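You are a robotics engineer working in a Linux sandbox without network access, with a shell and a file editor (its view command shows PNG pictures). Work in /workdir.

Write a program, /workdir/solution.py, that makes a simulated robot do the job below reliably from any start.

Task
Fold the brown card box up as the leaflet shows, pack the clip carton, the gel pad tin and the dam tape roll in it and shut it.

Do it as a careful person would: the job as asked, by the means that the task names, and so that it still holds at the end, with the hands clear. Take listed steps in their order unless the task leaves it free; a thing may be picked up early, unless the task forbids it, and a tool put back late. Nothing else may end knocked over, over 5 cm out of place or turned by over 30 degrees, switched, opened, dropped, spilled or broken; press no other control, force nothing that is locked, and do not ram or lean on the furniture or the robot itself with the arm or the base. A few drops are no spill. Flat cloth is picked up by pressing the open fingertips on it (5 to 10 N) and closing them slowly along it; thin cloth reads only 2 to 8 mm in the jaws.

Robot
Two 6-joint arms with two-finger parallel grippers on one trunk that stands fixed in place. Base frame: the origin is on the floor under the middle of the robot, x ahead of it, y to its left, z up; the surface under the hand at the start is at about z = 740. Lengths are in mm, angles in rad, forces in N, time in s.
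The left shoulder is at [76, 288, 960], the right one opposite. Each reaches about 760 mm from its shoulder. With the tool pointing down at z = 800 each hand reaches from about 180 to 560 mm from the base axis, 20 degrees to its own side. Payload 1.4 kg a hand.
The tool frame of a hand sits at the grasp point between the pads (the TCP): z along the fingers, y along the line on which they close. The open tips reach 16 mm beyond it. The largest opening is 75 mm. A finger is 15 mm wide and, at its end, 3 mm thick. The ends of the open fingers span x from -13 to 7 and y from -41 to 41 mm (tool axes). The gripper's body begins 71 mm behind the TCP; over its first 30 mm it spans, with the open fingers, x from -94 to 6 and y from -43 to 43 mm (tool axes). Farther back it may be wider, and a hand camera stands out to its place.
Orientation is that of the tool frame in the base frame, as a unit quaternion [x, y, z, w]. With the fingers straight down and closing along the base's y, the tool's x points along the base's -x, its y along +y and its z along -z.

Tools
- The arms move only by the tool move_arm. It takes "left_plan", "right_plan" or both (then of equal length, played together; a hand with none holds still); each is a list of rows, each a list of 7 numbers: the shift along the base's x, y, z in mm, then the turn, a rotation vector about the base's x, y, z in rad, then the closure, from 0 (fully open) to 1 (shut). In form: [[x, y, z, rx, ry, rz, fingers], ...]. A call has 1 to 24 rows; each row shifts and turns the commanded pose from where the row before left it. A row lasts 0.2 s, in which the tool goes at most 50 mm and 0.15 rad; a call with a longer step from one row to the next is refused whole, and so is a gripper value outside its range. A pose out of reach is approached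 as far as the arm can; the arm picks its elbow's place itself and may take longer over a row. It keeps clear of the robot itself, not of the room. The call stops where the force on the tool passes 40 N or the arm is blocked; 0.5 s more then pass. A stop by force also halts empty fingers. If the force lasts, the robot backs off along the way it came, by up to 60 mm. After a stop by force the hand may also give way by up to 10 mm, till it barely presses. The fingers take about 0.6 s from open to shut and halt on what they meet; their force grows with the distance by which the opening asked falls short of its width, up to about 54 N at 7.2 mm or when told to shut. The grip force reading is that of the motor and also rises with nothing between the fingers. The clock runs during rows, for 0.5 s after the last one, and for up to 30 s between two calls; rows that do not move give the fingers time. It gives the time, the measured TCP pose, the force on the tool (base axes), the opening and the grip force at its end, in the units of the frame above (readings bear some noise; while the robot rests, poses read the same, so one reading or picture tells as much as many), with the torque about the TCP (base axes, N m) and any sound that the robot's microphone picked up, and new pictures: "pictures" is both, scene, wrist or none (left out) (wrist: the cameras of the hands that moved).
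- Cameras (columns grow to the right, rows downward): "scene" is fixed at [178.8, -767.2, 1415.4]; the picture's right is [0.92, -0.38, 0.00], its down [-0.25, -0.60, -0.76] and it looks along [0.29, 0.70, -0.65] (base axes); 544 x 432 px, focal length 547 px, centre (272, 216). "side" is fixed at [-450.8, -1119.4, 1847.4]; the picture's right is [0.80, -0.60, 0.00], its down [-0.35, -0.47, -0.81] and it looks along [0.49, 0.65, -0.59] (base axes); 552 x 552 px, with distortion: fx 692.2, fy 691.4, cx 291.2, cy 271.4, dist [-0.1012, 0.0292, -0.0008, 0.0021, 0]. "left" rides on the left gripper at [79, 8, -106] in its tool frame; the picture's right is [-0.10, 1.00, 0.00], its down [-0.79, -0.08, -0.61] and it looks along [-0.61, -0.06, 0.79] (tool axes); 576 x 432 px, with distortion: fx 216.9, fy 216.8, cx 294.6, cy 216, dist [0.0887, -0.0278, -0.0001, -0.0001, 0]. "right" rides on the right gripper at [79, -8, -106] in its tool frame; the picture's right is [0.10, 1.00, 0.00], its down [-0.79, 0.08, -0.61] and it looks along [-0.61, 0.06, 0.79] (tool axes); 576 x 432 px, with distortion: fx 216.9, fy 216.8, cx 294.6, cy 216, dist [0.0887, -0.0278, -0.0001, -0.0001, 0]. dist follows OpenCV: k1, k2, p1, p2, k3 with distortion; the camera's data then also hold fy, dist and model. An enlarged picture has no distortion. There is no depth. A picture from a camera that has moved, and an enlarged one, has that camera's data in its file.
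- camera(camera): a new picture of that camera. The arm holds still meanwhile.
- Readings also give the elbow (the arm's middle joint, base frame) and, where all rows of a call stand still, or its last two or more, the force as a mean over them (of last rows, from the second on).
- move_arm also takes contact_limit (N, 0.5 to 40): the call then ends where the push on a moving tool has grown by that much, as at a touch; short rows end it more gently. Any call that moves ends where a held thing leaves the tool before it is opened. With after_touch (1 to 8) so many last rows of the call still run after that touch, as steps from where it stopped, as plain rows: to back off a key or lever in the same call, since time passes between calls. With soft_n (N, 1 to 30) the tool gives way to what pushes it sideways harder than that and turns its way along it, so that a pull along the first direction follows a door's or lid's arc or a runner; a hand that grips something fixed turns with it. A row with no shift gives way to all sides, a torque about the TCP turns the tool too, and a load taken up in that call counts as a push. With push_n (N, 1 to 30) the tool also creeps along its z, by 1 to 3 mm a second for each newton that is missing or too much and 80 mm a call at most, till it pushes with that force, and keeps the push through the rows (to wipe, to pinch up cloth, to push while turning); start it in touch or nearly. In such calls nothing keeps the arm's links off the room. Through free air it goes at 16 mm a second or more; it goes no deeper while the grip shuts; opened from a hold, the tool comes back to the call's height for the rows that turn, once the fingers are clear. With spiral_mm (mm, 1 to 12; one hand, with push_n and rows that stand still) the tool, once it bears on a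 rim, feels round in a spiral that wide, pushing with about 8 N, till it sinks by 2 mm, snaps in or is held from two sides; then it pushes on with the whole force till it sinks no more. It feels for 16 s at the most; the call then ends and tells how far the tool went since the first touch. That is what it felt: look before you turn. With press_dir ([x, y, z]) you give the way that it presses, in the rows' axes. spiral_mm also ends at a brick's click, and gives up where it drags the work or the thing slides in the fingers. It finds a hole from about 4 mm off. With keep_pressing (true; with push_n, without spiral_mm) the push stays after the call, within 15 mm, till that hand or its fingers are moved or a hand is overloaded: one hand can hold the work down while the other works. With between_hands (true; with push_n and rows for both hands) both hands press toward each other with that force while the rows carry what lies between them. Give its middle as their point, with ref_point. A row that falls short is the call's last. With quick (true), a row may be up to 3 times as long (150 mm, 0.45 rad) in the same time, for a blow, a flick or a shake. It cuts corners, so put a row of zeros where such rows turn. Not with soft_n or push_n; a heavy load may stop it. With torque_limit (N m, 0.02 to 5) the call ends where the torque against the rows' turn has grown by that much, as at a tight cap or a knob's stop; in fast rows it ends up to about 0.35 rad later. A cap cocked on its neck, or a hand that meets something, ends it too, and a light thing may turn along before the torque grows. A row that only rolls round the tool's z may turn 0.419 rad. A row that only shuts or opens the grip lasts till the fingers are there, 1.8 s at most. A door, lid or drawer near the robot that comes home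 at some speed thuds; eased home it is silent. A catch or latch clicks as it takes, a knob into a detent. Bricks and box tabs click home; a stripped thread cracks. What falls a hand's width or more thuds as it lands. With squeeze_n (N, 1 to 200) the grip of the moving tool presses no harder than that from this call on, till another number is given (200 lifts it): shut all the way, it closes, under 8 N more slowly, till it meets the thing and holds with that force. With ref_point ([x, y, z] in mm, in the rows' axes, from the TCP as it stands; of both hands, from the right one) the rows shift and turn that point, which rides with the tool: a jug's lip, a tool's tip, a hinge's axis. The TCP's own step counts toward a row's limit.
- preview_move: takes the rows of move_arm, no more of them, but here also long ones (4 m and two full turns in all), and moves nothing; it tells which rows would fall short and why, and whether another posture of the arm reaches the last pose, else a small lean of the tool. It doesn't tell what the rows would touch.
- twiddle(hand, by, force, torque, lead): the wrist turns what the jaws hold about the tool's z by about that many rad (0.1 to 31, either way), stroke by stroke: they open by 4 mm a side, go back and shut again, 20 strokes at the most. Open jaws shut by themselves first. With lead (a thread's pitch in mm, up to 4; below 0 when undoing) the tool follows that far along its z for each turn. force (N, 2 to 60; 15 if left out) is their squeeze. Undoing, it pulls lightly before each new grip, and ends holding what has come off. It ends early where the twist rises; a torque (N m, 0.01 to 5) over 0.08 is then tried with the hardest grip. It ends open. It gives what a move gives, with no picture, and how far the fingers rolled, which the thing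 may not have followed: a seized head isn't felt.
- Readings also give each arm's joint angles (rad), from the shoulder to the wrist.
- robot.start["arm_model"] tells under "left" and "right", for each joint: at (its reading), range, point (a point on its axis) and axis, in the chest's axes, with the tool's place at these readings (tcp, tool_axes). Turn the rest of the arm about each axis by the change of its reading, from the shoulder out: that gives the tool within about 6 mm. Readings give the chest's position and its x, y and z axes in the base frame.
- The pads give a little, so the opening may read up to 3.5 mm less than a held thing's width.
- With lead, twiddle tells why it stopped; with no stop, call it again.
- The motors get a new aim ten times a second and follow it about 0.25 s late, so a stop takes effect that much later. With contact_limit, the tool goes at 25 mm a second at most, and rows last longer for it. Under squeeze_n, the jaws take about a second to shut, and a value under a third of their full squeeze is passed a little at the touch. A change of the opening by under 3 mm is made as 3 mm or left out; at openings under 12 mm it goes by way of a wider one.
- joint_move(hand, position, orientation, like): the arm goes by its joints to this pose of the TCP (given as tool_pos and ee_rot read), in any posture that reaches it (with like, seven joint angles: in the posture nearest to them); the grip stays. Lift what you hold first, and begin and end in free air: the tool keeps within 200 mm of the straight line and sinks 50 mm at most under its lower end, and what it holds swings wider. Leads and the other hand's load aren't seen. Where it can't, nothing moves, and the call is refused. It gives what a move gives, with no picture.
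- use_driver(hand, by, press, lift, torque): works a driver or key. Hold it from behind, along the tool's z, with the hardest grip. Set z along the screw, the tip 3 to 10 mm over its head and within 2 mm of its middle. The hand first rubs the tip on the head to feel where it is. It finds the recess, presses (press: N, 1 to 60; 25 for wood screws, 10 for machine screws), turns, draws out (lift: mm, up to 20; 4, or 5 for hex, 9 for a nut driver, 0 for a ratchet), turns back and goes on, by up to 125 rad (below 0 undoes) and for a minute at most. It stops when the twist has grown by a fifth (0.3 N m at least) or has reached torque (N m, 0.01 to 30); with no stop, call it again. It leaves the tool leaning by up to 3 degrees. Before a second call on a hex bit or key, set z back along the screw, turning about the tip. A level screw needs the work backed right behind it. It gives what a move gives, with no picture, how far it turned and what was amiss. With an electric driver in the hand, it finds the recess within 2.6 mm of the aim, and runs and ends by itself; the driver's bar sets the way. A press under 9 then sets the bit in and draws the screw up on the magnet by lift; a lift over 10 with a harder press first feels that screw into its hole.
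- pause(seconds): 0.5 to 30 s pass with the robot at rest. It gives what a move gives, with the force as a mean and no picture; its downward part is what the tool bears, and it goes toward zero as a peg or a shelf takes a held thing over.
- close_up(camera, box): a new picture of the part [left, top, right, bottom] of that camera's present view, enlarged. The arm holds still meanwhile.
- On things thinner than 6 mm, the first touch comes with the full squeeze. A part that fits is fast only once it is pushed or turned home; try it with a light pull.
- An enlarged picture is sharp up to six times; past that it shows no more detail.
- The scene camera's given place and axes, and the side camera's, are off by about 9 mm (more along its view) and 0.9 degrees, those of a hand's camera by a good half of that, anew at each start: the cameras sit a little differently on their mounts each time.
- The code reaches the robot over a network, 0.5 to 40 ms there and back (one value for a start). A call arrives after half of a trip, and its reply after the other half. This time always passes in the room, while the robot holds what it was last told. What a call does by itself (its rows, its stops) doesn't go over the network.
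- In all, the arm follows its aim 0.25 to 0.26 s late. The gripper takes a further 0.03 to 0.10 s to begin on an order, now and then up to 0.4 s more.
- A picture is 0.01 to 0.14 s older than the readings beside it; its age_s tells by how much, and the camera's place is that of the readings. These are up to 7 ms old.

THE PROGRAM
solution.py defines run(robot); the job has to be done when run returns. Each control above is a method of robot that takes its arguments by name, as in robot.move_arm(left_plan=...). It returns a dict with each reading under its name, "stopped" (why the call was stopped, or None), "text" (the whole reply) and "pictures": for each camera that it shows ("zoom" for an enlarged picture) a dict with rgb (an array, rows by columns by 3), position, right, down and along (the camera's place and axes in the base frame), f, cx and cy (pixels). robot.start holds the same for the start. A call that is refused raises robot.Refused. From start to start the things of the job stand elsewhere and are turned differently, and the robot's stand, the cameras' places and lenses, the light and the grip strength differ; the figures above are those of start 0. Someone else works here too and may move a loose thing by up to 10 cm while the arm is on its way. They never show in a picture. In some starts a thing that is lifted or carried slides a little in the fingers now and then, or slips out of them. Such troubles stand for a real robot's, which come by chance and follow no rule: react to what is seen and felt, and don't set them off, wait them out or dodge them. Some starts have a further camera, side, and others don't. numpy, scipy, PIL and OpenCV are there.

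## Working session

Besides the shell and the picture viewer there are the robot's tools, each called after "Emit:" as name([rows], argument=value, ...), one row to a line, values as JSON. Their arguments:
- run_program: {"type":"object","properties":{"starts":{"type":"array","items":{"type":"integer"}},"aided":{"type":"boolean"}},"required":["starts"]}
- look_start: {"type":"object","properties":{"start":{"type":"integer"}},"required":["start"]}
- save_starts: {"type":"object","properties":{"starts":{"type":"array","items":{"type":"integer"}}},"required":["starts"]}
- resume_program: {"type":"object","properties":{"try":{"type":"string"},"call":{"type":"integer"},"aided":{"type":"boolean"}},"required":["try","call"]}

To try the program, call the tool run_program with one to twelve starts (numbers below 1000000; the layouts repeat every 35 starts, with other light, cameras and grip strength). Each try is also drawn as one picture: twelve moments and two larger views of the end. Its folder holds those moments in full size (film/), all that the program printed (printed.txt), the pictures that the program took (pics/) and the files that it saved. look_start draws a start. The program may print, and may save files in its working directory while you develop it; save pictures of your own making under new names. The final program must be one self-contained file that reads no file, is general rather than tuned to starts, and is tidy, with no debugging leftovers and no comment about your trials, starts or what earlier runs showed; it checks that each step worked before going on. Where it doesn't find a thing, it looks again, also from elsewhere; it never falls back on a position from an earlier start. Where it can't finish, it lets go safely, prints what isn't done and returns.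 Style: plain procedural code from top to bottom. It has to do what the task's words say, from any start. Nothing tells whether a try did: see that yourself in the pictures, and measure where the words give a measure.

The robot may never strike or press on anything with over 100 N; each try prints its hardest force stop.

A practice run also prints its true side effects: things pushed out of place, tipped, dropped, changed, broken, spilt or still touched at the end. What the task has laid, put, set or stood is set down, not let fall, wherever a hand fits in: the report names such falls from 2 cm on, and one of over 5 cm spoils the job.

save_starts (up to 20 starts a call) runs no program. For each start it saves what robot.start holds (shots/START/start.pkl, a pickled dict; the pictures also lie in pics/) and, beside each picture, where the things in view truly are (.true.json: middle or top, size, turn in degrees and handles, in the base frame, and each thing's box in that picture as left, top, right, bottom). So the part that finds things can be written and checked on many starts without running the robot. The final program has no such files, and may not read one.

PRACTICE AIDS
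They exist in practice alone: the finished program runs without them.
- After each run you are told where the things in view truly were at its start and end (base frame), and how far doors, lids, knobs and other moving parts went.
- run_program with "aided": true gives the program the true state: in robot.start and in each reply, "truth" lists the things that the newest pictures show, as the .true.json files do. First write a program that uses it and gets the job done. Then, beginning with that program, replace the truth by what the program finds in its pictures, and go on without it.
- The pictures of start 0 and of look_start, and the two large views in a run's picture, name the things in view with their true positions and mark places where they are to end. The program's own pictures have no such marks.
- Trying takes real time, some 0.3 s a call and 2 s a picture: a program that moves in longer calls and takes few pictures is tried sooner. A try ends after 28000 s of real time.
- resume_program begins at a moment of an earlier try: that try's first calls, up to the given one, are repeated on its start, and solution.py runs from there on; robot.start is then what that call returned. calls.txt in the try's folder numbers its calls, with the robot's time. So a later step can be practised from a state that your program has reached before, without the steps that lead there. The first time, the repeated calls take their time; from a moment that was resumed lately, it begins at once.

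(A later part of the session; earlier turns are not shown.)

```bash
cd /workdir && cat mk.sh b.sh && wc -l q*.py && cat q1.py
```

```text
#!/bin/bash
cat "$@" > /workdir/solution.py
#!/bin/bash
cd /workdir; ./mk.sh q1.py q2.py q3.py q4.py q7.py q8.py q5.py q6.py dev.py aid.py x.py; python -m pyflakes solution.py 2>/dev/null | grep -v redefinition; python -c "import solution"
  324 q1.py
  367 q2.py
  111 q3.py
  106 q4.py
  516 q5.py
  328 q6.py
  183 q7.py
  106 q8.py
 2041 total
"""Fold the flat card box up, pack the clip carton, the gel pad tin and the dam tape roll in it, and shut it.

The arms are soft and read their own places badly, so the program first calibrates both hands and all cameras on the
outline of the flat blank. It then folds one panel after the other in the leaflet's order, each well past its angle
because card springs back. After every step a model of the box is fitted to new pictures, and a step that did not take
is done again. The job itself stands at the end of the file.

Lengths are in mm, forces in N, joint angles and rotation vectors in rad, and all other angles in degrees.
A pose is a place p with a matrix R of axes, in the base frame unless said otherwise.
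"""
import cv2
import numpy as np
from scipy.ndimage import map_coordinates
from scipy.optimize import least_squares
from scipy.spatial.transform import Rotation

HANDS = ('left', 'right')
SIDE = {'left': 1, 'right': -1}
OTHER = {'left': 'right', 'right': 'left'}
TABLE = 740.0
UP = np.array([0, 0, 1.0])
DOWN = np.diag([-1.0, 1, -1])  # tool axes with the fingers straight down
TIP = np.array([0, 0, 16.0])  # between the fingertips, in the tool's axes
S = {}  # all that the program knows; `begin` lists it


class Trouble(Exception):
    """A step can't be done or didn't work."""


# ---------------------------------------------------------------- geometry

def vec(*v):
    return np.array(v, float)


def unit(v):
    return np.asarray(v, float) / np.linalg.norm(v)


def rot(v):
    return cv2.Rodrigues(np.asarray(v, float))[0]


def about(axis, degrees):
    return rot(np.radians(degrees) * np.asarray(axis, float))


def rotvec(R):
    return Rotation.from_matrix(R).as_rotvec()


def wrap(degrees):
    return (degrees + 180) % 360 - 180


def heading(v):
    return np.degrees(np.arctan2(v[1], v[0]))


def frame(z, y):
    """Tool axes with the fingers along z, closing along y as nearly as can be."""
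    z = unit(z)
    x = unit(np.cross(y, z))
    return np.column_stack([x, np.cross(z, x), z])


def best_of(options, default=None):
    """Of some options, each a tuple that begins with its mark, the one with the highest."""
    return max(options, key=lambda option: option[0], default=default)


# ---------------------------------------------------------------- the arms' kinematics

FLANGE = np.array([[0, 0, 1.0], [0, 1, 0], [-1, 0, 0]])
LOW = vec(-2.6, -1.536, 0.035, -1.536, -1.536, -2.059)  # the joints' ranges
HIGH = vec(2.6, 2.059, 3.054, 1.536, 1.536, 2.059)
WEIGHTS = vec(0, 14.4, 9.6, 4.5, 3.5, 7.4)  # of the link after each joint
FLEX = vec(0.6, 0.6, 1.1, 8, 14, 8) / 1000  # rad per N m that a joint gives way unseen by its reading


def foot(hand):
    return vec(60, 300 * SIDE[hand], 960)


def forward(hand, q):
    """The TCP's place and axes for joint angles q, with a point and the axis of each joint."""
    R = rot([0, 0, q[0]])
    p = foot(hand)
    points, axes = [p], [UP]
    p = p + 20 * R[:, 0]
    for bend, link in ((q[1], [0, 0, 264]), (q[2] - np.pi / 2, [245, 0, 60]), (q[3], [74, 0, 0])):
        points.append(p)
        axes.append(R[:, 1])
        R = R @ rot([0, bend, 0])
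        p = p + R @ link
    R = R @ rot([0, 0, q[4]])
    points += [p, p]
    axes += [R[:, 2], R[:, 0]]
    R = R @ rot([q[5], 0, 0]) @ FLANGE
    return p + 166.3 * R[:, 2] + 44 * R[:, 0], R, np.array(points), np.array(axes)


def inverse(hand, p, R):
    """Joint angles for a pose of the TCP, or None beyond the arm's length."""
    wrist = p - 166.3 * R[:, 2] - 44 * R[:, 0] - foot(hand)
    swing = np.arctan2(wrist[1], wrist[0])
    M = rot([0, 0, -swing]) @ R @ FLANGE.T
    pitch = np.arctan2(-M[2, 0], M[0, 0])
    out = np.hypot(wrist[0], wrist[1]) - 20 - 74 * np.cos(pitch)
    up = wrist[2] + 74 * np.sin(pitch)
    span, upper, fore = np.hypot(out, up), 264, 252.24
    if not 30 < span < upper + fore - 0.5:
        return None
    a = np.arctan2(up, out) + np.arccos((upper ** 2 + span ** 2 - fore ** 2) / (2 * upper * span))
    b = np.arctan2(up - upper * np.sin(a), out - upper * np.cos(a)) - np.arctan2(60, 245)
    yaw, roll = np.arcsin(np.clip(M[1, 0], -1, 1)), np.arctan2(-M[1, 2], M[1, 1])
    return vec(swing, np.pi / 2 - a, a - b, pitch + b, yaw, roll)


def torques(hand, q, force, at):
    """The joints' torques (N m) from the arm's weight, and those that press with a force at the tool's point `at`."""
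    p, R, points, axes = forward(hand, q)
    middles = np.vstack([points[0], (points[1:4] + points[2:5]) / 2, points[4] + 20 * R[:, 2], p + R @ [-30, 0, -100]])
    moments = np.cumsum((WEIGHTS[:, None] * middles)[::-1], 0)[::-1] - np.cumsum(WEIGHTS[::-1])[::-1, None] * points
    weight = axes[:, 1] * moments[:, 0] - axes[:, 0] * moments[:, 1]
    return weight / 1000, np.cross(axes, p + R @ at - points) @ force / 1000


def mount(hand, cal):
    """The turn and the shift by which the arm's foot is off its given place."""
    tilt = rot([cal[9], cal[10] - 0.013, 0])
    return tilt, foot(hand) + cal[6:9] - tilt @ foot(hand)


def joints_for(hand, p, R):
    """The joint readings at which the TCP truly has this pose."""
    tilt, shift = mount(hand, S['cal'][hand])
    q = inverse(hand, tilt.T @ (p - shift), tilt.T @ R)
    return None if q is None else q - S['cal'][hand][:6] - FLEX * torques(hand, q, np.zeros(3), TIP)[0]


def margin(hand, p, R):
    """How far (rad) a pose of the TCP keeps from the joints' ends and from the stretched arm."""
    q = joints_for(hand, p, R)
    return -1.0 if q is None else min((q - LOW).min(), (HIGH - q).min(), q[2] - 0.5)


def read_pose(hand):
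    reply = S['reply']
    return np.array(reply[hand + '_tool_pos'], float), Rotation.from_quat(reply[hand + '_ee_rot']).as_matrix()


def read_joints(hand):
    """The joint readings, reckoned from the pose where that can be done, as the pose reads finer."""
    a, s = S['reply'][hand + '_joint angles'], SIDE[hand]
    q = inverse(hand, *read_pose(hand))
    return vec(-s * a[0], a[1], a[3], a[4], s * (a[5] - np.pi / 2), -s * a[6]) if q is None else q


def read_width(hand):
    return S['reply'][hand + '_width']


def true_pose(hand, q=None, cal=None, force=np.zeros(3), at=TIP):
    """Where the TCP truly is at the joint readings q."""
    cal = S['cal'][hand] if cal is None else cal
    q = (read_joints(hand) if q is None else q) + cal[:6]
    weight, press = torques(hand, q, force, at)
    p, R = forward(hand, q + FLEX * (weight - press / 2))[:2]
    tilt, shift = mount(hand, cal)
    return tilt @ p + shift, tilt @ R


def place_of(hand, at=TIP):
    """Where the tool's point `at` truly is now."""
    p, R = true_pose(hand, force=S['arm'][hand]['force'], at=S['arm'][hand]['at'])
    return p + R @ at


# ---------------------------------------------------------------- motion

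STIFF = vec(80, 80, 80, 10, 10, 10)  # of the joints, N m per rad
LAG = np.array([[-5, -17, -19, -15, -13, -10], [6, 19, 13, 13, 14, 12]]) / 1000  # how far they trail, either way


def call(control, **arguments):
    """Use one of the robot's controls, counting the clicks that are heard."""
    reply = getattr(S['robot'], control)(**arguments)
    S['clicks'] += reply['text'].count('click')
    return reply


def act(control, **arguments):
    """Use a control that gives the arms' readings, and keep them."""
    S['reply'] = call(control, **arguments)
    return S['reply']


def way(p=None, R=None, grip=None, force=None, at=None, seconds=0):
    """A way point: the tool's point `at` goes to p and presses with `force`. What is left out stays as it is."""
    return dict(p=p, R=R, grip=grip, force=force, at=at, seconds=seconds)


def adopt(hand):
    """Take the arm's present pose as its aim."""
    arm = S['arm'][hand]
    arm['sent'] = read_pose(hand)
    arm['p'], arm['R'] = true_pose(hand)
    arm['force'], arm['sense'] = np.zeros(3), np.zeros(6)


def resync(hand):
    """Make sure of what the arm is commanded to, after a call that fell short. The hand must be in free air."""
    p, R = read_pose(hand)
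    try:
        act('joint_move', hand=hand, position=p.tolist(), orientation=Rotation.from_matrix(R).as_quat().tolist())
    except S['robot'].Refused as refusal:
        print(f'The {hand} arm stays as it is: {refusal}')
    adopt(hand)
    S['arm'][hand].update(sent=(p, R), lag=LAG)


def sample(ways, speed, turn):
    """Cut way points into states 0.2 s apart, as many for each hand."""
    now = {h: {k: S['arm'][h][k] for k in ('p', 'R', 'grip', 'force', 'at')} for h in ways}
    path = {h: [] for h in ways}
    for i in range(max(map(len, ways.values()))):
        legs, seconds = {}, 0.2
        for h in ways:
            w = ways[h][i] if i < len(ways[h]) else way()
            a = now[h]
            b = {k: a[k] if w[k] is None else np.asarray(w[k], float) for k in ('R', 'grip', 'force', 'at')}
            first = a['p'] + a['R'] @ b['at']
            last = first if w['p'] is None else np.asarray(w['p'], float)
            b['p'] = last - b['R'] @ b['at']
            twist = rotvec(b['R'] @ a['R'].T)
            changes = (last - first) / speed, (b['p'] - a['p']) / 200, twist / turn, (b['force'] - a['force']) / 30
            seconds = max(seconds, w['seconds'], *map(np.linalg.norm, changes))
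            legs[h], now[h] = (a, b, first, last, twist), b
        count = int(np.ceil(seconds * 5 - 1e-6))
        for h, (a, b, first, last, twist) in legs.items():
            for u in np.arange(1, count + 1) / count:
                R = rot(twist * u) @ a['R']
                path[h].append(dict(p=first + (last - first) * u - R @ b['at'], R=R, at=b['at'],
                                    grip=float(a['grip'] + (b['grip'] - a['grip']) * u),
                                    force=a['force'] + (b['force'] - a['force']) * u))
    return path


def friction(hand, q):
    """By what factor each joint's friction exceeds its usual value: the shoulder's grows with its load."""
    return vec(1, 0.28 + abs(torques(hand, q, np.zeros(3), TIP)[0][1]) / 10, 1, 1, 1, 1)


def aims(hand, path):
    """Poses to command so that the soft arm follows the path: friction and the wanted force are fed forward."""
    arm = S['arm'][hand]
    before, sense, lag, out = joints_for(hand, arm['p'], arm['R']), arm['sense'], arm['lag'], []
    for state in path:
        q = joints_for(hand, state['p'], state['R'])
        if q is None or (q < LOW - 0.12).any() or (q > HIGH + 0.12).any():
            raise Trouble(f'the {hand} hand does not reach {np.round(state["p"])}')
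        step, before = q - (q if before is None else before), q
        sense, lag = np.clip(sense + step / 0.002, -1, 1), LAG + (lag - LAG) * np.exp(-np.abs(step) / 0.25)
        trail = (lag[0] + (lag[1] - lag[0]) * (sense + 1) / 2) * friction(hand, q)
        press = torques(hand, q, state['force'], state['at'])[1] * (FLEX / 2 + 1 / STIFF)
        out.append(dict(state, sense=sense, lag=lag, sent=forward(hand, np.clip(q + trail + press, LOW, HIGH))[:2]))
    return out


def rows_for(plan, hold):
    """The rows of move_arm, by hand, that command a plan and then stand still for `hold` rows."""
    sent, rows = {h: S['arm'][h]['sent'] for h in plan}, []
    for states in zip(*plan.values()):
        states = dict(zip(plan, states))
        poses = {h: states[h]['sent'] for h in plan}
        step = {h: np.r_[p - sent[h][0], rotvec(R @ sent[h][1].T)] for h, (p, R) in poses.items()}
        parts = int(max(max(np.linalg.norm(d[:3]) / 49, np.linalg.norm(d[3:]) / 0.148) for d in step.values())) + 1
        rows += [{h: [*map(float, step[h] / parts), states[h]['grip']] for h in plan}] * parts
        sent = poses
    return rows + [{h: [0.0] * 6 + [plan[h][-1]['grip']] for h in plan}] * hold


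def move(ways, speed=200, turn=0.65, hold=2, slipping=0, pictures=None, **options):
    """Run way points, given by hand, at `speed` mm and `turn` rad a second at most.

    Any stop is a trouble, but where card is meant to slip out of the fingers the move goes on `slipping` times."""
    ways = {h: w if isinstance(w, list) else [w] for h, w in ways.items()}
    plan = {h: aims(h, path) for h, path in sample(ways, speed, turn).items()}
    rows = rows_for(plan, hold)
    for i in range(0, len(rows), 24):
        if pictures and i + 24 >= len(rows):
            options['pictures'] = pictures
        reply = act('move_arm', **{h + '_plan': [row[h] for row in rows[i:i + 24]] for h in plan}, **options)
        if reply['stopped'] or 'short by' in reply['text']:
            kept = {h: way(a['p'] + a['R'] @ a['at'], a['R'], force=a['force']) for h, a in S['arm'].items()}
            for h in HANDS if reply['stopped'] else plan:
                adopt(h)
            for h in plan:
                S['arm'][h]['grip'] = rows[i][h][6]
            if slipping and 'left the tool' in str(reply['stopped']):
                return move(kept | ways, speed=speed, turn=turn, hold=hold, slipping=slipping - 1, **options)
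            raise Trouble(f'a move was cut short ({reply["stopped"] or "out of reach"})')
    for h in plan:
        S['arm'][h].update(plan[h][-1])


def settle(*hands, within=1.0):
    """Bring hands that touch nothing nearer to their aims, learning how far each joint trails here."""
    for _ in range(4):
        off = []
        for h in hands:
            arm, q = S['arm'][h], read_joints(h)
            trail = np.clip((inverse(h, *arm['sent']) - q) / friction(h, q), LAG - 0.015, LAG + 0.015)
            arm['lag'] = np.where([arm['sense'] < -0.9, arm['sense'] > 0.9], trail, arm['lag'])
            if np.linalg.norm(place_of(h) - arm['p'] - arm['R'] @ TIP) > within:
                miss = joints_for(h, arm['p'], arm['R']) - q
                arm['sense'] = np.where(np.abs(miss) > vec(1, 1, 1, 2, 2, 8) / 1000, np.sign(miss), arm['sense'])
                off.append(h)
        if not off:
            break
        move({h: way() for h in off})
```

```bash
cd /workdir && cat q3.py q6.py
```

```text
# ---------------------------------------------------------------- room for the hands

# Balls that cover a hand, from its fingertips to its wrist: middle in the tool's axes, and radius.
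BALLS = np.array([[0, 0, 5, 12], [-12, 0, -25, 22], [-30, 0, -52, 33], [-44, 0, -125, 64], [85, 0, -115, 22],
                  [-44, 0, -175, 44]], float)
# Places for the left fingertips from which the table is searched; the right ones stand opposite.
POSTS = (280, 380, 900), (400, 280, 950), (370, 130, 950), (380, 490, 950)


def balls(p, R):
    """The middles of the balls that cover a hand with its TCP at p."""
    return p + BALLS[:, :3] @ R.T


def gap_between(a, b):
    """The gap between two hands, given by their balls."""
    distances = np.linalg.norm(a[..., :, None, :] - b[..., None, :, :], axis=-1)
    return (distances - BALLS[:, 3:] - BALLS[:, 3]).min((-1, -2))


def ease(hand, p, R):
    """Above 0 where a pose of the TCP is in reach and clear of the robot's body, 1 where it is well so."""
    return min(margin(hand, p, R) / 0.3, ((balls(p, R)[:, 0] - BALLS[:, 3]).min() - 150) / 40, 1.0)


def clearance(p, R, opening, points):
    """About how far the nearest of some points is from the fingers, the body and the camera of a hand."""
    x, y, z = ((points - p) @ R).T
    y, up = np.abs(y), 16 - z
    inside, outside = opening / 2 - y, y - opening / 2 - 3 - 0.22 * up
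    finger = np.max([x - 6, (-6 - 0.6 * up - x) * 0.86, -up, up - 87, inside, outside], 0)
    body = np.max([x - 8, -100 - x, y - 46, 78 - up, up - 220], 0)
    camera = np.max([x - 102, -x, y - 22, np.abs(up - 128) - 24], 0)
    return min(finger.min(), body.min(), camera.min())


def tool(bulge=0, out=0, across=0):
    """Tool axes: fingers down, their slanted edges towards the heading `bulge`, the wrist leant along x and along y."""
    return about([0, 1, 0], out) @ about([-1, 0, 0], across) @ about(UP, bulge) @ DOWN


def closure(opening):
    return 1 - opening / 75


def eased(hand, tip, R):
    """A pose of the fingertips, with the fingers tipped away from the shoulder as far as the arm needs to take it."""
    axis = unit(np.cross(tip - foot(hand), UP))
    for degrees in range(0, 45, 3):
        turn = about(axis, degrees) @ R
        if margin(hand, tip - turn @ TIP, turn) > 0.04:
            return tip, turn
    return tip, R


def between(hand, first, last, parts):
    """Poses of the fingertips on the straight line between two, turned as the joints can follow."""
    a, b = (joints_for(hand, p - R @ TIP, R) for p, R in (first, last))
    if a is None or b is None:
        raise Trouble(f'the {hand} hand does not reach {np.round(last[0])}')
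    return [(first[0] + (last[0] - first[0]) * u, true_pose(hand, a + (b - a) * u)[1]) for u in parts]


def travel(ways, **options):
    """Take hands to their first way points over the top of the box, then along the rest."""
    points, legs = outline_points(S['box']), {}
    for h, path in ways.items():
        first, *rest = path if isinstance(path, list) else [path]
        arm = S['arm'][h]
        here, there = arm['p'] + arm['R'] @ TIP, first['p'] + first['R'] @ (TIP - first['at'])
        aside = np.linalg.norm(points[:, None, :2] - np.linspace(here, there, 12)[:, :2], axis=2).min(1)
        top = max((points[:, 2] - np.maximum(aside - 90, 0)).max() + 35, TABLE + 80)
        here[2], there[2] = max(here[2], top), max(there[2], top)
        start, end = eased(h, here, arm['R']), eased(h, there, first['R'])
        poses = [eased(h, *pose) for pose in between(h, start, end, (0.25, 0.5, 0.75))] + [end]
        legs[h] = [way(*start, force=np.zeros(3), at=TIP), *(way(*pose, first['grip']) for pose in poses), first, *rest]
    move(legs, **options)


def parked(hand, post=POSTS[0]):
    """The way point of an open hand at a post."""
    return way(np.multiply(post, [1, SIDE[hand], 1]), DOWN, 0, np.zeros(3), TIP)


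def lift_off(hand):
    move({hand: [way(force=np.zeros(3)), way(place_of(hand) + 90 * UP, at=TIP)]})


def let_go(hand, opening=34, back=60):
    """Open the fingers and draw them back along themselves."""
    arm = S['arm'][hand]
    away = way(arm['p'] - back * arm['R'][:, 2], at=np.zeros(3))
    move({hand: [way(force=np.zeros(3)), way(grip=closure(opening), seconds=0.8), away]}, squeeze_n=200)
    S['busy'].discard(hand)


def back_off():
    """After a mishap: both hands stop pressing, let go, draw back, and get their commands in step again."""
    S['busy'].clear()
    for h in HANDS:
        p, R = read_pose(h)
        slack = np.clip(p - S['arm'][h]['sent'][0], -28, 28)
        grip = closure(min(read_width(h) + 24, 75))
        away = (UP - R[:, 2]) * np.clip((TABLE + 200 - p[2]) / 8, 0, 9)
        steps = [(slack, S['arm'][h]['grip'])] + [(np.zeros(3), grip)] * 5 + [(away, grip)] * 5
        rows = [[*map(float, shift), 0.0, 0.0, 0.0, fingers] for shift, fingers in steps]
        act('move_arm', **{h + '_plan': rows}, squeeze_n=200)
        S['arm'][h]['grip'] = grip
        resync(h)



# ---------------------------------------------------------------- carrying the things

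PACKED = {'clip carton': (46, 2), 'gel pad tin': (-8, 26), 'dam tape roll': (-45, -20)}  # places on the box's base
SQUEEZE = 14
GRASP = 20  # the TCP's height over a held thing's underside


def obstacles(name):
    """Points on the raised parts of the box and on the other things."""
    points = outline_points(S['box'])
    others = [thing_points(other, spot) for other, spot in S['things'].items() if other != name]
    return np.vstack([points[points[:, 2] > TABLE + 8], *others])


def holds_at(hand, name, spot, lean, opening, points):
    """The turns of the hand that can hold a thing at a spot, each with a mark for its reach and its room.

    A spot's turn may be left open."""
    p, options = spot[:3] + GRASP * UP, []
    for turn in np.arange(-180, 180, 15) if is_round(name) or np.isnan(spot[3]) else spot[3] + vec(0, 180):
        R = about(UP, turn) @ tool(0, *lean)
        reach = min(ease(hand, p + lift * UP, R) for lift in (0, 75))
        if reach > 0.2:
            options.append((min(reach, clearance(p, R, opening, points) / 6), turn, R))
    return options


def route(hand, name, first, last):
    """Way points for a held thing between two poses of the TCP, as low as the box and the other things allow."""
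    points, options = obstacles(name), []
    far = points[:, 0].max() + 70
    for corners in ([], [(far, first[0][1]), (far, last[0][1])]):
        corners = np.array([first[0][:2], *corners, last[0][:2]])
        lengths = np.r_[0, np.cumsum(np.linalg.norm(np.diff(corners, axis=0), axis=1) + 1e-6)]
        parts, poses = np.linspace(0, 1, int(lengths[-1] / 30) + 6), []
        for part, (_, turned) in zip(parts, between(hand, *[(p + R @ TIP, R) for p, R in (first, last)], parts)):
            R = about(UP, heading(turned[:, 1]) - heading(first[1][:, 1])) @ first[1]
            p = vec(*(np.interp(part * lengths[-1], lengths, corners[:, i]) for i in (0, 1)), TABLE + GRASP + 18)
            under = points[np.linalg.norm(points[:, :2] - p[:2], axis=1) < SIZES[name][0] / 2 + 25, 2]
            p[2] = max(p[2], under.max(initial=0) + GRASP + 14)
            while clearance(p, R, SIZES[name][1], points) < 12:
                p[2] += 8
            poses.append((p, R))
        heights = [p[2] for p, _ in poses]
        poses = [(vec(*p[:2], max(heights[max(i - 1, 0):i + 2])), R) for i, (p, R) in enumerate(poses)]
        if all(ease(hand, *pose) > 0.1 for pose in poses):
            options.append((-max(heights) - lengths[-1] / 20, [way(*pose) for pose in poses]))
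    return best_of(options, (0, None))[1]


def plan_carry(name, goal):
    """The hand that suits best, and its axes at the start and at the goal. None where there is no way."""
    spot, points, options = S['things'][name], obstacles(name), []
    for lean in [(out, across) for across in (0, -8, 8, -16, 16) for out in (0, 15, -15, 30, -30, -42)]:
        for hand in HANDS:
            firsts = holds_at(hand, name, spot, lean, SIZES[name][1] + 16, points)
            lasts = holds_at(hand, name, goal, lean, SIZES[name][1] + 5, points) if firsts else []
            options += [(min(a[0], b[0]) - abs(lean[0]) / 100 - abs(lean[1]) / 30 - abs(wrap(a[1] - b[1])) / 600,
                         hand, a[2], b[2]) for a in firsts for b in lasts]
        if best_of(options, [0])[0] > 0.75:
            break
    for mark, hand, first, last in sorted(options, key=lambda option: -option[0])[:40:2]:
        if mark > -0.6 and route(hand, name, (spot[:3] + GRASP * UP, first), (goal[:3] + GRASP * UP, last)):
            return hand, first, last
    return None


def hover_over(name, goal):
    """Bring a hand over a thing and look again, until it is where the hand expects it. Gives the plan to carry it."""
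    for _ in range(4):
        spot, plan = S['things'][name], plan_carry(name, goal)
        if plan is None:
            raise Trouble(f'no hand can carry the {name}')
        hand, first, last = plan
        above = way(spot[:3] + (GRASP + 75) * UP, first, 0, at=np.zeros(3))
        travel({OTHER[hand]: parked(OTHER[hand]), hand: above}, hold=3)
        match, seen = spot_thing(name, in_base(hand_view(hand, call('camera', camera=hand)['pictures'][hand])))
        if match < 0.5:
            raise Trouble(f'the {name} is not where it was')
        S['things'][name] = seen
        twist = 0 if is_round(name) else wrap(2 * (seen[3] - spot[3])) / 2
        if np.linalg.norm(seen[:2] - spot[:2]) < 12 and abs(twist) < 8:
            return hand, about(UP, twist) @ first, last
    raise Trouble(f'the {name} does not stay in its place')


def carry(name, goal):
    """Pick a thing up and set it down at a spot. Where the way is cut short, the thing is taken back."""
    width = SIZES[name][1]
    hand, first, last = hover_over(name, goal)
    p, end = S['things'][name][:3] + GRASP * UP, goal[:3] + GRASP * UP
    path = route(hand, name, (p, first), (end, last))
    if path is None:
        raise Trouble(f'there is no way for the {name}')
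    move({hand: way(p + 30 * UP, first, closure(min(width + 18, 75)))})
    settle(hand, within=1.5)
    move({hand: way(p)}, speed=60)
    move({hand: way(grip=1)}, hold=6, squeeze_n=SQUEEZE)
    if not width - 8 < read_width(hand) < width + 3:
        raise Trouble(f'the hand missed the {name}')
    try:
        move({hand: path + [way(end + 28 * UP, last)]}, speed=120)
        settle(hand)
    except Trouble:
        if read_width(hand) > width - 8:
            travel({hand: way(p, first, at=np.zeros(3))}, speed=100)
        raise
    move({hand: [way(end), way(force=-1.5 * UP)]}, speed=40)
    S['things'][name] = vec(*goal[:3], heading(last[:, 1]) - 90)
    release = [way(force=np.zeros(3)), way(grip=closure(width + 6), seconds=0.8), way(seconds=0.6)]
    move({hand: release + [way(end + 70 * UP)]}, speed=80, squeeze_n=200)


def in_the_way(spot, place):
    """Whether a thing at this spot would be where the box is worked on, or where it passes on its way to a place."""
    swept = np.vstack([outline_points(on_the_way(place, part))[::3] for part in np.linspace(0, 1, 12)])
    return -385 < spot[1] < 330 or np.linalg.norm(swept[:, :2] - spot[:2], axis=1).min() < 65


def set_aside(name, place):
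    """Carry a thing to the nearest free spot beside the working room."""
    here, others = S['things'][name], [spot for other, spot in S['things'].items() if other != name]
    spots = [vec(x, y, TABLE, np.nan) for x in np.arange(max(S['edge'] + 60, 300), 580, 35)
             for y in (-410, -450, -490, 350, 400, 450, 490)]
    spots = [spot for spot in spots
             if not in_the_way(spot, place) and all(np.linalg.norm(spot[:2] - other[:2]) > 100 for other in others)]
    for spot in sorted(spots, key=lambda spot: np.linalg.norm(spot[:2] - here[:2]) + abs(spot[0] - 420))[:8]:
        if plan_carry(name, spot):
            carry(name, spot)
            return
    raise Trouble(f'there is no free spot for the {name}')


def packed_spot(name):
    box = S['box']
    return vec(*(box['p'] + box['R'] @ [*PACKED[name], 1.5]), heading(box['R'][:, 1]))


def is_packed(name, spare):
    """Whether a thing lies at its place in the box, clear of where wings and flap go in, give or take `spare`."""
    x, y, _ = ((thing_points(name, S['things'][name]) - S['box']['p']) @ S['box']['R']).T
    off = np.hypot(*(vec(x.mean(), y.mean()) - PACKED[name]))
    return off < 14 + 4 * spare and np.abs(x).max() < 80 + spare and -57 - spare < y.min() and y.max() < 66 + spare


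# ---------------------------------------------------------------- trying and checking

# Where the box lies for each part of the work (x, y, turn), and how far at least behind the table's edge.
PLACES = {'sides': (338, 0, -90, None), 'ears': (358, 0, 0, None), 'walls': (365, 0, 0, 95),
          'left wing': (440, -150, 5, None), 'right wing': (400, -120, 20, None), 'lid': (375, -30, 0, 60)}


def place_for(work):
    x, y, turn, room = PLACES[work]
    return vec(x if room is None else max(x, S['edge'] + room), y, turn)


def safely(step, *arguments):
    """Do a step, and draw back if it goes wrong. Tells whether it ran to its end."""
    try:
        step(*arguments)
    except (Trouble, S['robot'].Refused) as trouble:
        print(f'Drawing back: {trouble}')
        back_off()
        return False
    return True


def attempt(step, *arguments):
    """Try a step, then look at the box."""
    safely(step, *arguments)
    if not safely(observe, step, arguments[0]):
        observe(step, arguments[0])


def clear_table(place):
    """Set aside each thing that is in the way of the box, until it is seen to be out of it."""
    find_things(*SIZES)
    for name in SIZES:
        for _ in range(5):
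            if not in_the_way(S['things'][name], place):
                break
            safely(set_aside, name, place)
            S['cams'] = look_from(POSTS[0])
            find_things(*SIZES)
        else:
            raise Trouble(f'the {name} is in the way')
    observe(set_aside, None)


def bring_box(place, reach=18, turn=6):
    """Move the box until it is seen to lie level at a place (x, y, turn)."""
    for _ in range(12):
        if lies_at(place, reach, turn) and angle('base') < 8:
            return
        if angle('back wall') > 20:
            attempt(shift_by_front, place)
        else:
            attempt(shift_by_side if max(angle('left side'), angle('right side')) > 70 else slide_blank, place)
    raise Trouble('the box could not be brought to its working place')


def fold(step, name, least, place):
    """Repeat a step, with the box at its place, until the panel is seen to stand at the least angle."""
    for _ in range(4):
        if angle(name) >= least:
            return
        if step is fold_wing:
            attempt(hold_front, place)
        else:
            bring_box(place)
        if step is not fold_wing or S['busy']:
            attempt(step, name)
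    if angle(name) < least:
        raise Trouble(f'the {name} is not folded')


# ---------------------------------------------------------------- the job

def make_room():
    calibrate()
    clear_table(place_for('sides'))
    bring_box(place_for('sides'), 12, 5)
    recheck_calibration()


def fold_sides():
    for name in ('left side', 'right side'):
        fold(pry_up, name, 11, place_for('sides'))
        fold(push_over, name, 76, place_for('sides'))


def fold_ears():
    for name in ('left back ear', 'right back ear', 'left front ear', 'right front ear'):
        fold(fold_ear, name, 83, place_for('ears'))


def fold_front():
    for _ in range(5):
        bring_box(place_for('walls'))
        attempt(roll_front, 'front wall')
        if angle('front wall') > 80:
            bring_box(place_for('walls'))
            attempt(press_tabs, 'front wall')
        if S['locked']:
            return
    if angle('front wall') < 80:
        raise Trouble('the front wall does not stay up')
    print('The front wall stands, but its tabs were not heard to click.')


def fold_lid():
    fold(raise_back, 'back wall', 25, place_for('walls'))
    fold(fold_wing, 'left lid wing', 82, place_for('left wing'))
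    fold(fold_wing, 'right lid wing', 82, place_for('right wing'))
    attempt(shift_by_front, place_for('lid'))
    fold(fold_flap, 'lid flap', 55, place_for('lid'))


def pack():
    """Carry one thing after the other into the box, until all are seen to lie in it."""
    tries = dict.fromkeys(SIZES, 0)
    while True:
        bring_box(place_for('lid'))
        for name in SIZES:
            find_things(name)
            if not is_packed(name, 6 * max(tries[name] - 1, 0)):
                break
        else:
            return
        if tries[name] == 5:
            raise Trouble(f'the {name} is not packed')
        tries[name] += 1
        attempt(carry, name, packed_spot(name))


def shut_box():
    fold(shut_lid, 'lid', 86, place_for('lid'))


JOB = [('making room for the box', make_room),
       ('folding the sides up', fold_sides),
       ('folding the ears in', fold_ears),
       ('rolling the front wall', fold_front),
       ('folding the back wall, the wings and the flap', fold_lid),
       ('packing', pack),
       ('shutting the lid', shut_box)]


def begin(robot):
    """Set up what the program knows."""
    S.clear()
    S.update(
        robot=robot,
        reply=robot.start,  # the latest readings
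        arm={h: dict(grip=0.0, at=TIP, lag=LAG) for h in HANDS},  # what each arm aims at and is commanded to
        busy=set(),  # the hands that keep hold of the box from one step to the next
        cal={h: np.zeros(17) for h in HANDS},  # each arm's calibration
        scene=np.zeros(6),  # by how much the scene camera is off
        views=[],  # what the hand cameras have seen of the flat blank
        spots=[],  # the places in which it lay meanwhile
        tips={h: [] for h in HANDS},  # where they have seen their own fingertips
        cams=[],  # the cameras with their latest pictures
        edge=None,  # the x of the table's front edge
        box=flat_box(400, 0, 0),  # the state of the box; a stand-in until the box is found
        things={},  # each thing's spot
        origin=None, axes=None,  # of the crease that is worked on
        clicks=0, locked=False)  # how many clicks have been heard, and whether the front wall's tabs are home
    pictures = robot.start['pictures']
    S['lens'] = {h: hand_view(h, pictures[h]) for h in HANDS} | dict(scene=pictures['scene'])  # the cameras as given
    for h in HANDS:
        adopt(h)


def run(robot):
    begin(robot)
    for i, (_, part) in enumerate(JOB):
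        try:
            part()
        except Exception as trouble:  # whatever it is, the hands have to let go
            print(f'Giving up: {trouble}. Not done:', ', '.join(words for words, _ in JOB[i:]))
            back_off()
            break
    else:
        print('The box is folded, packed and shut.')
    safely(travel, {h: parked(h) for h in HANDS})
```

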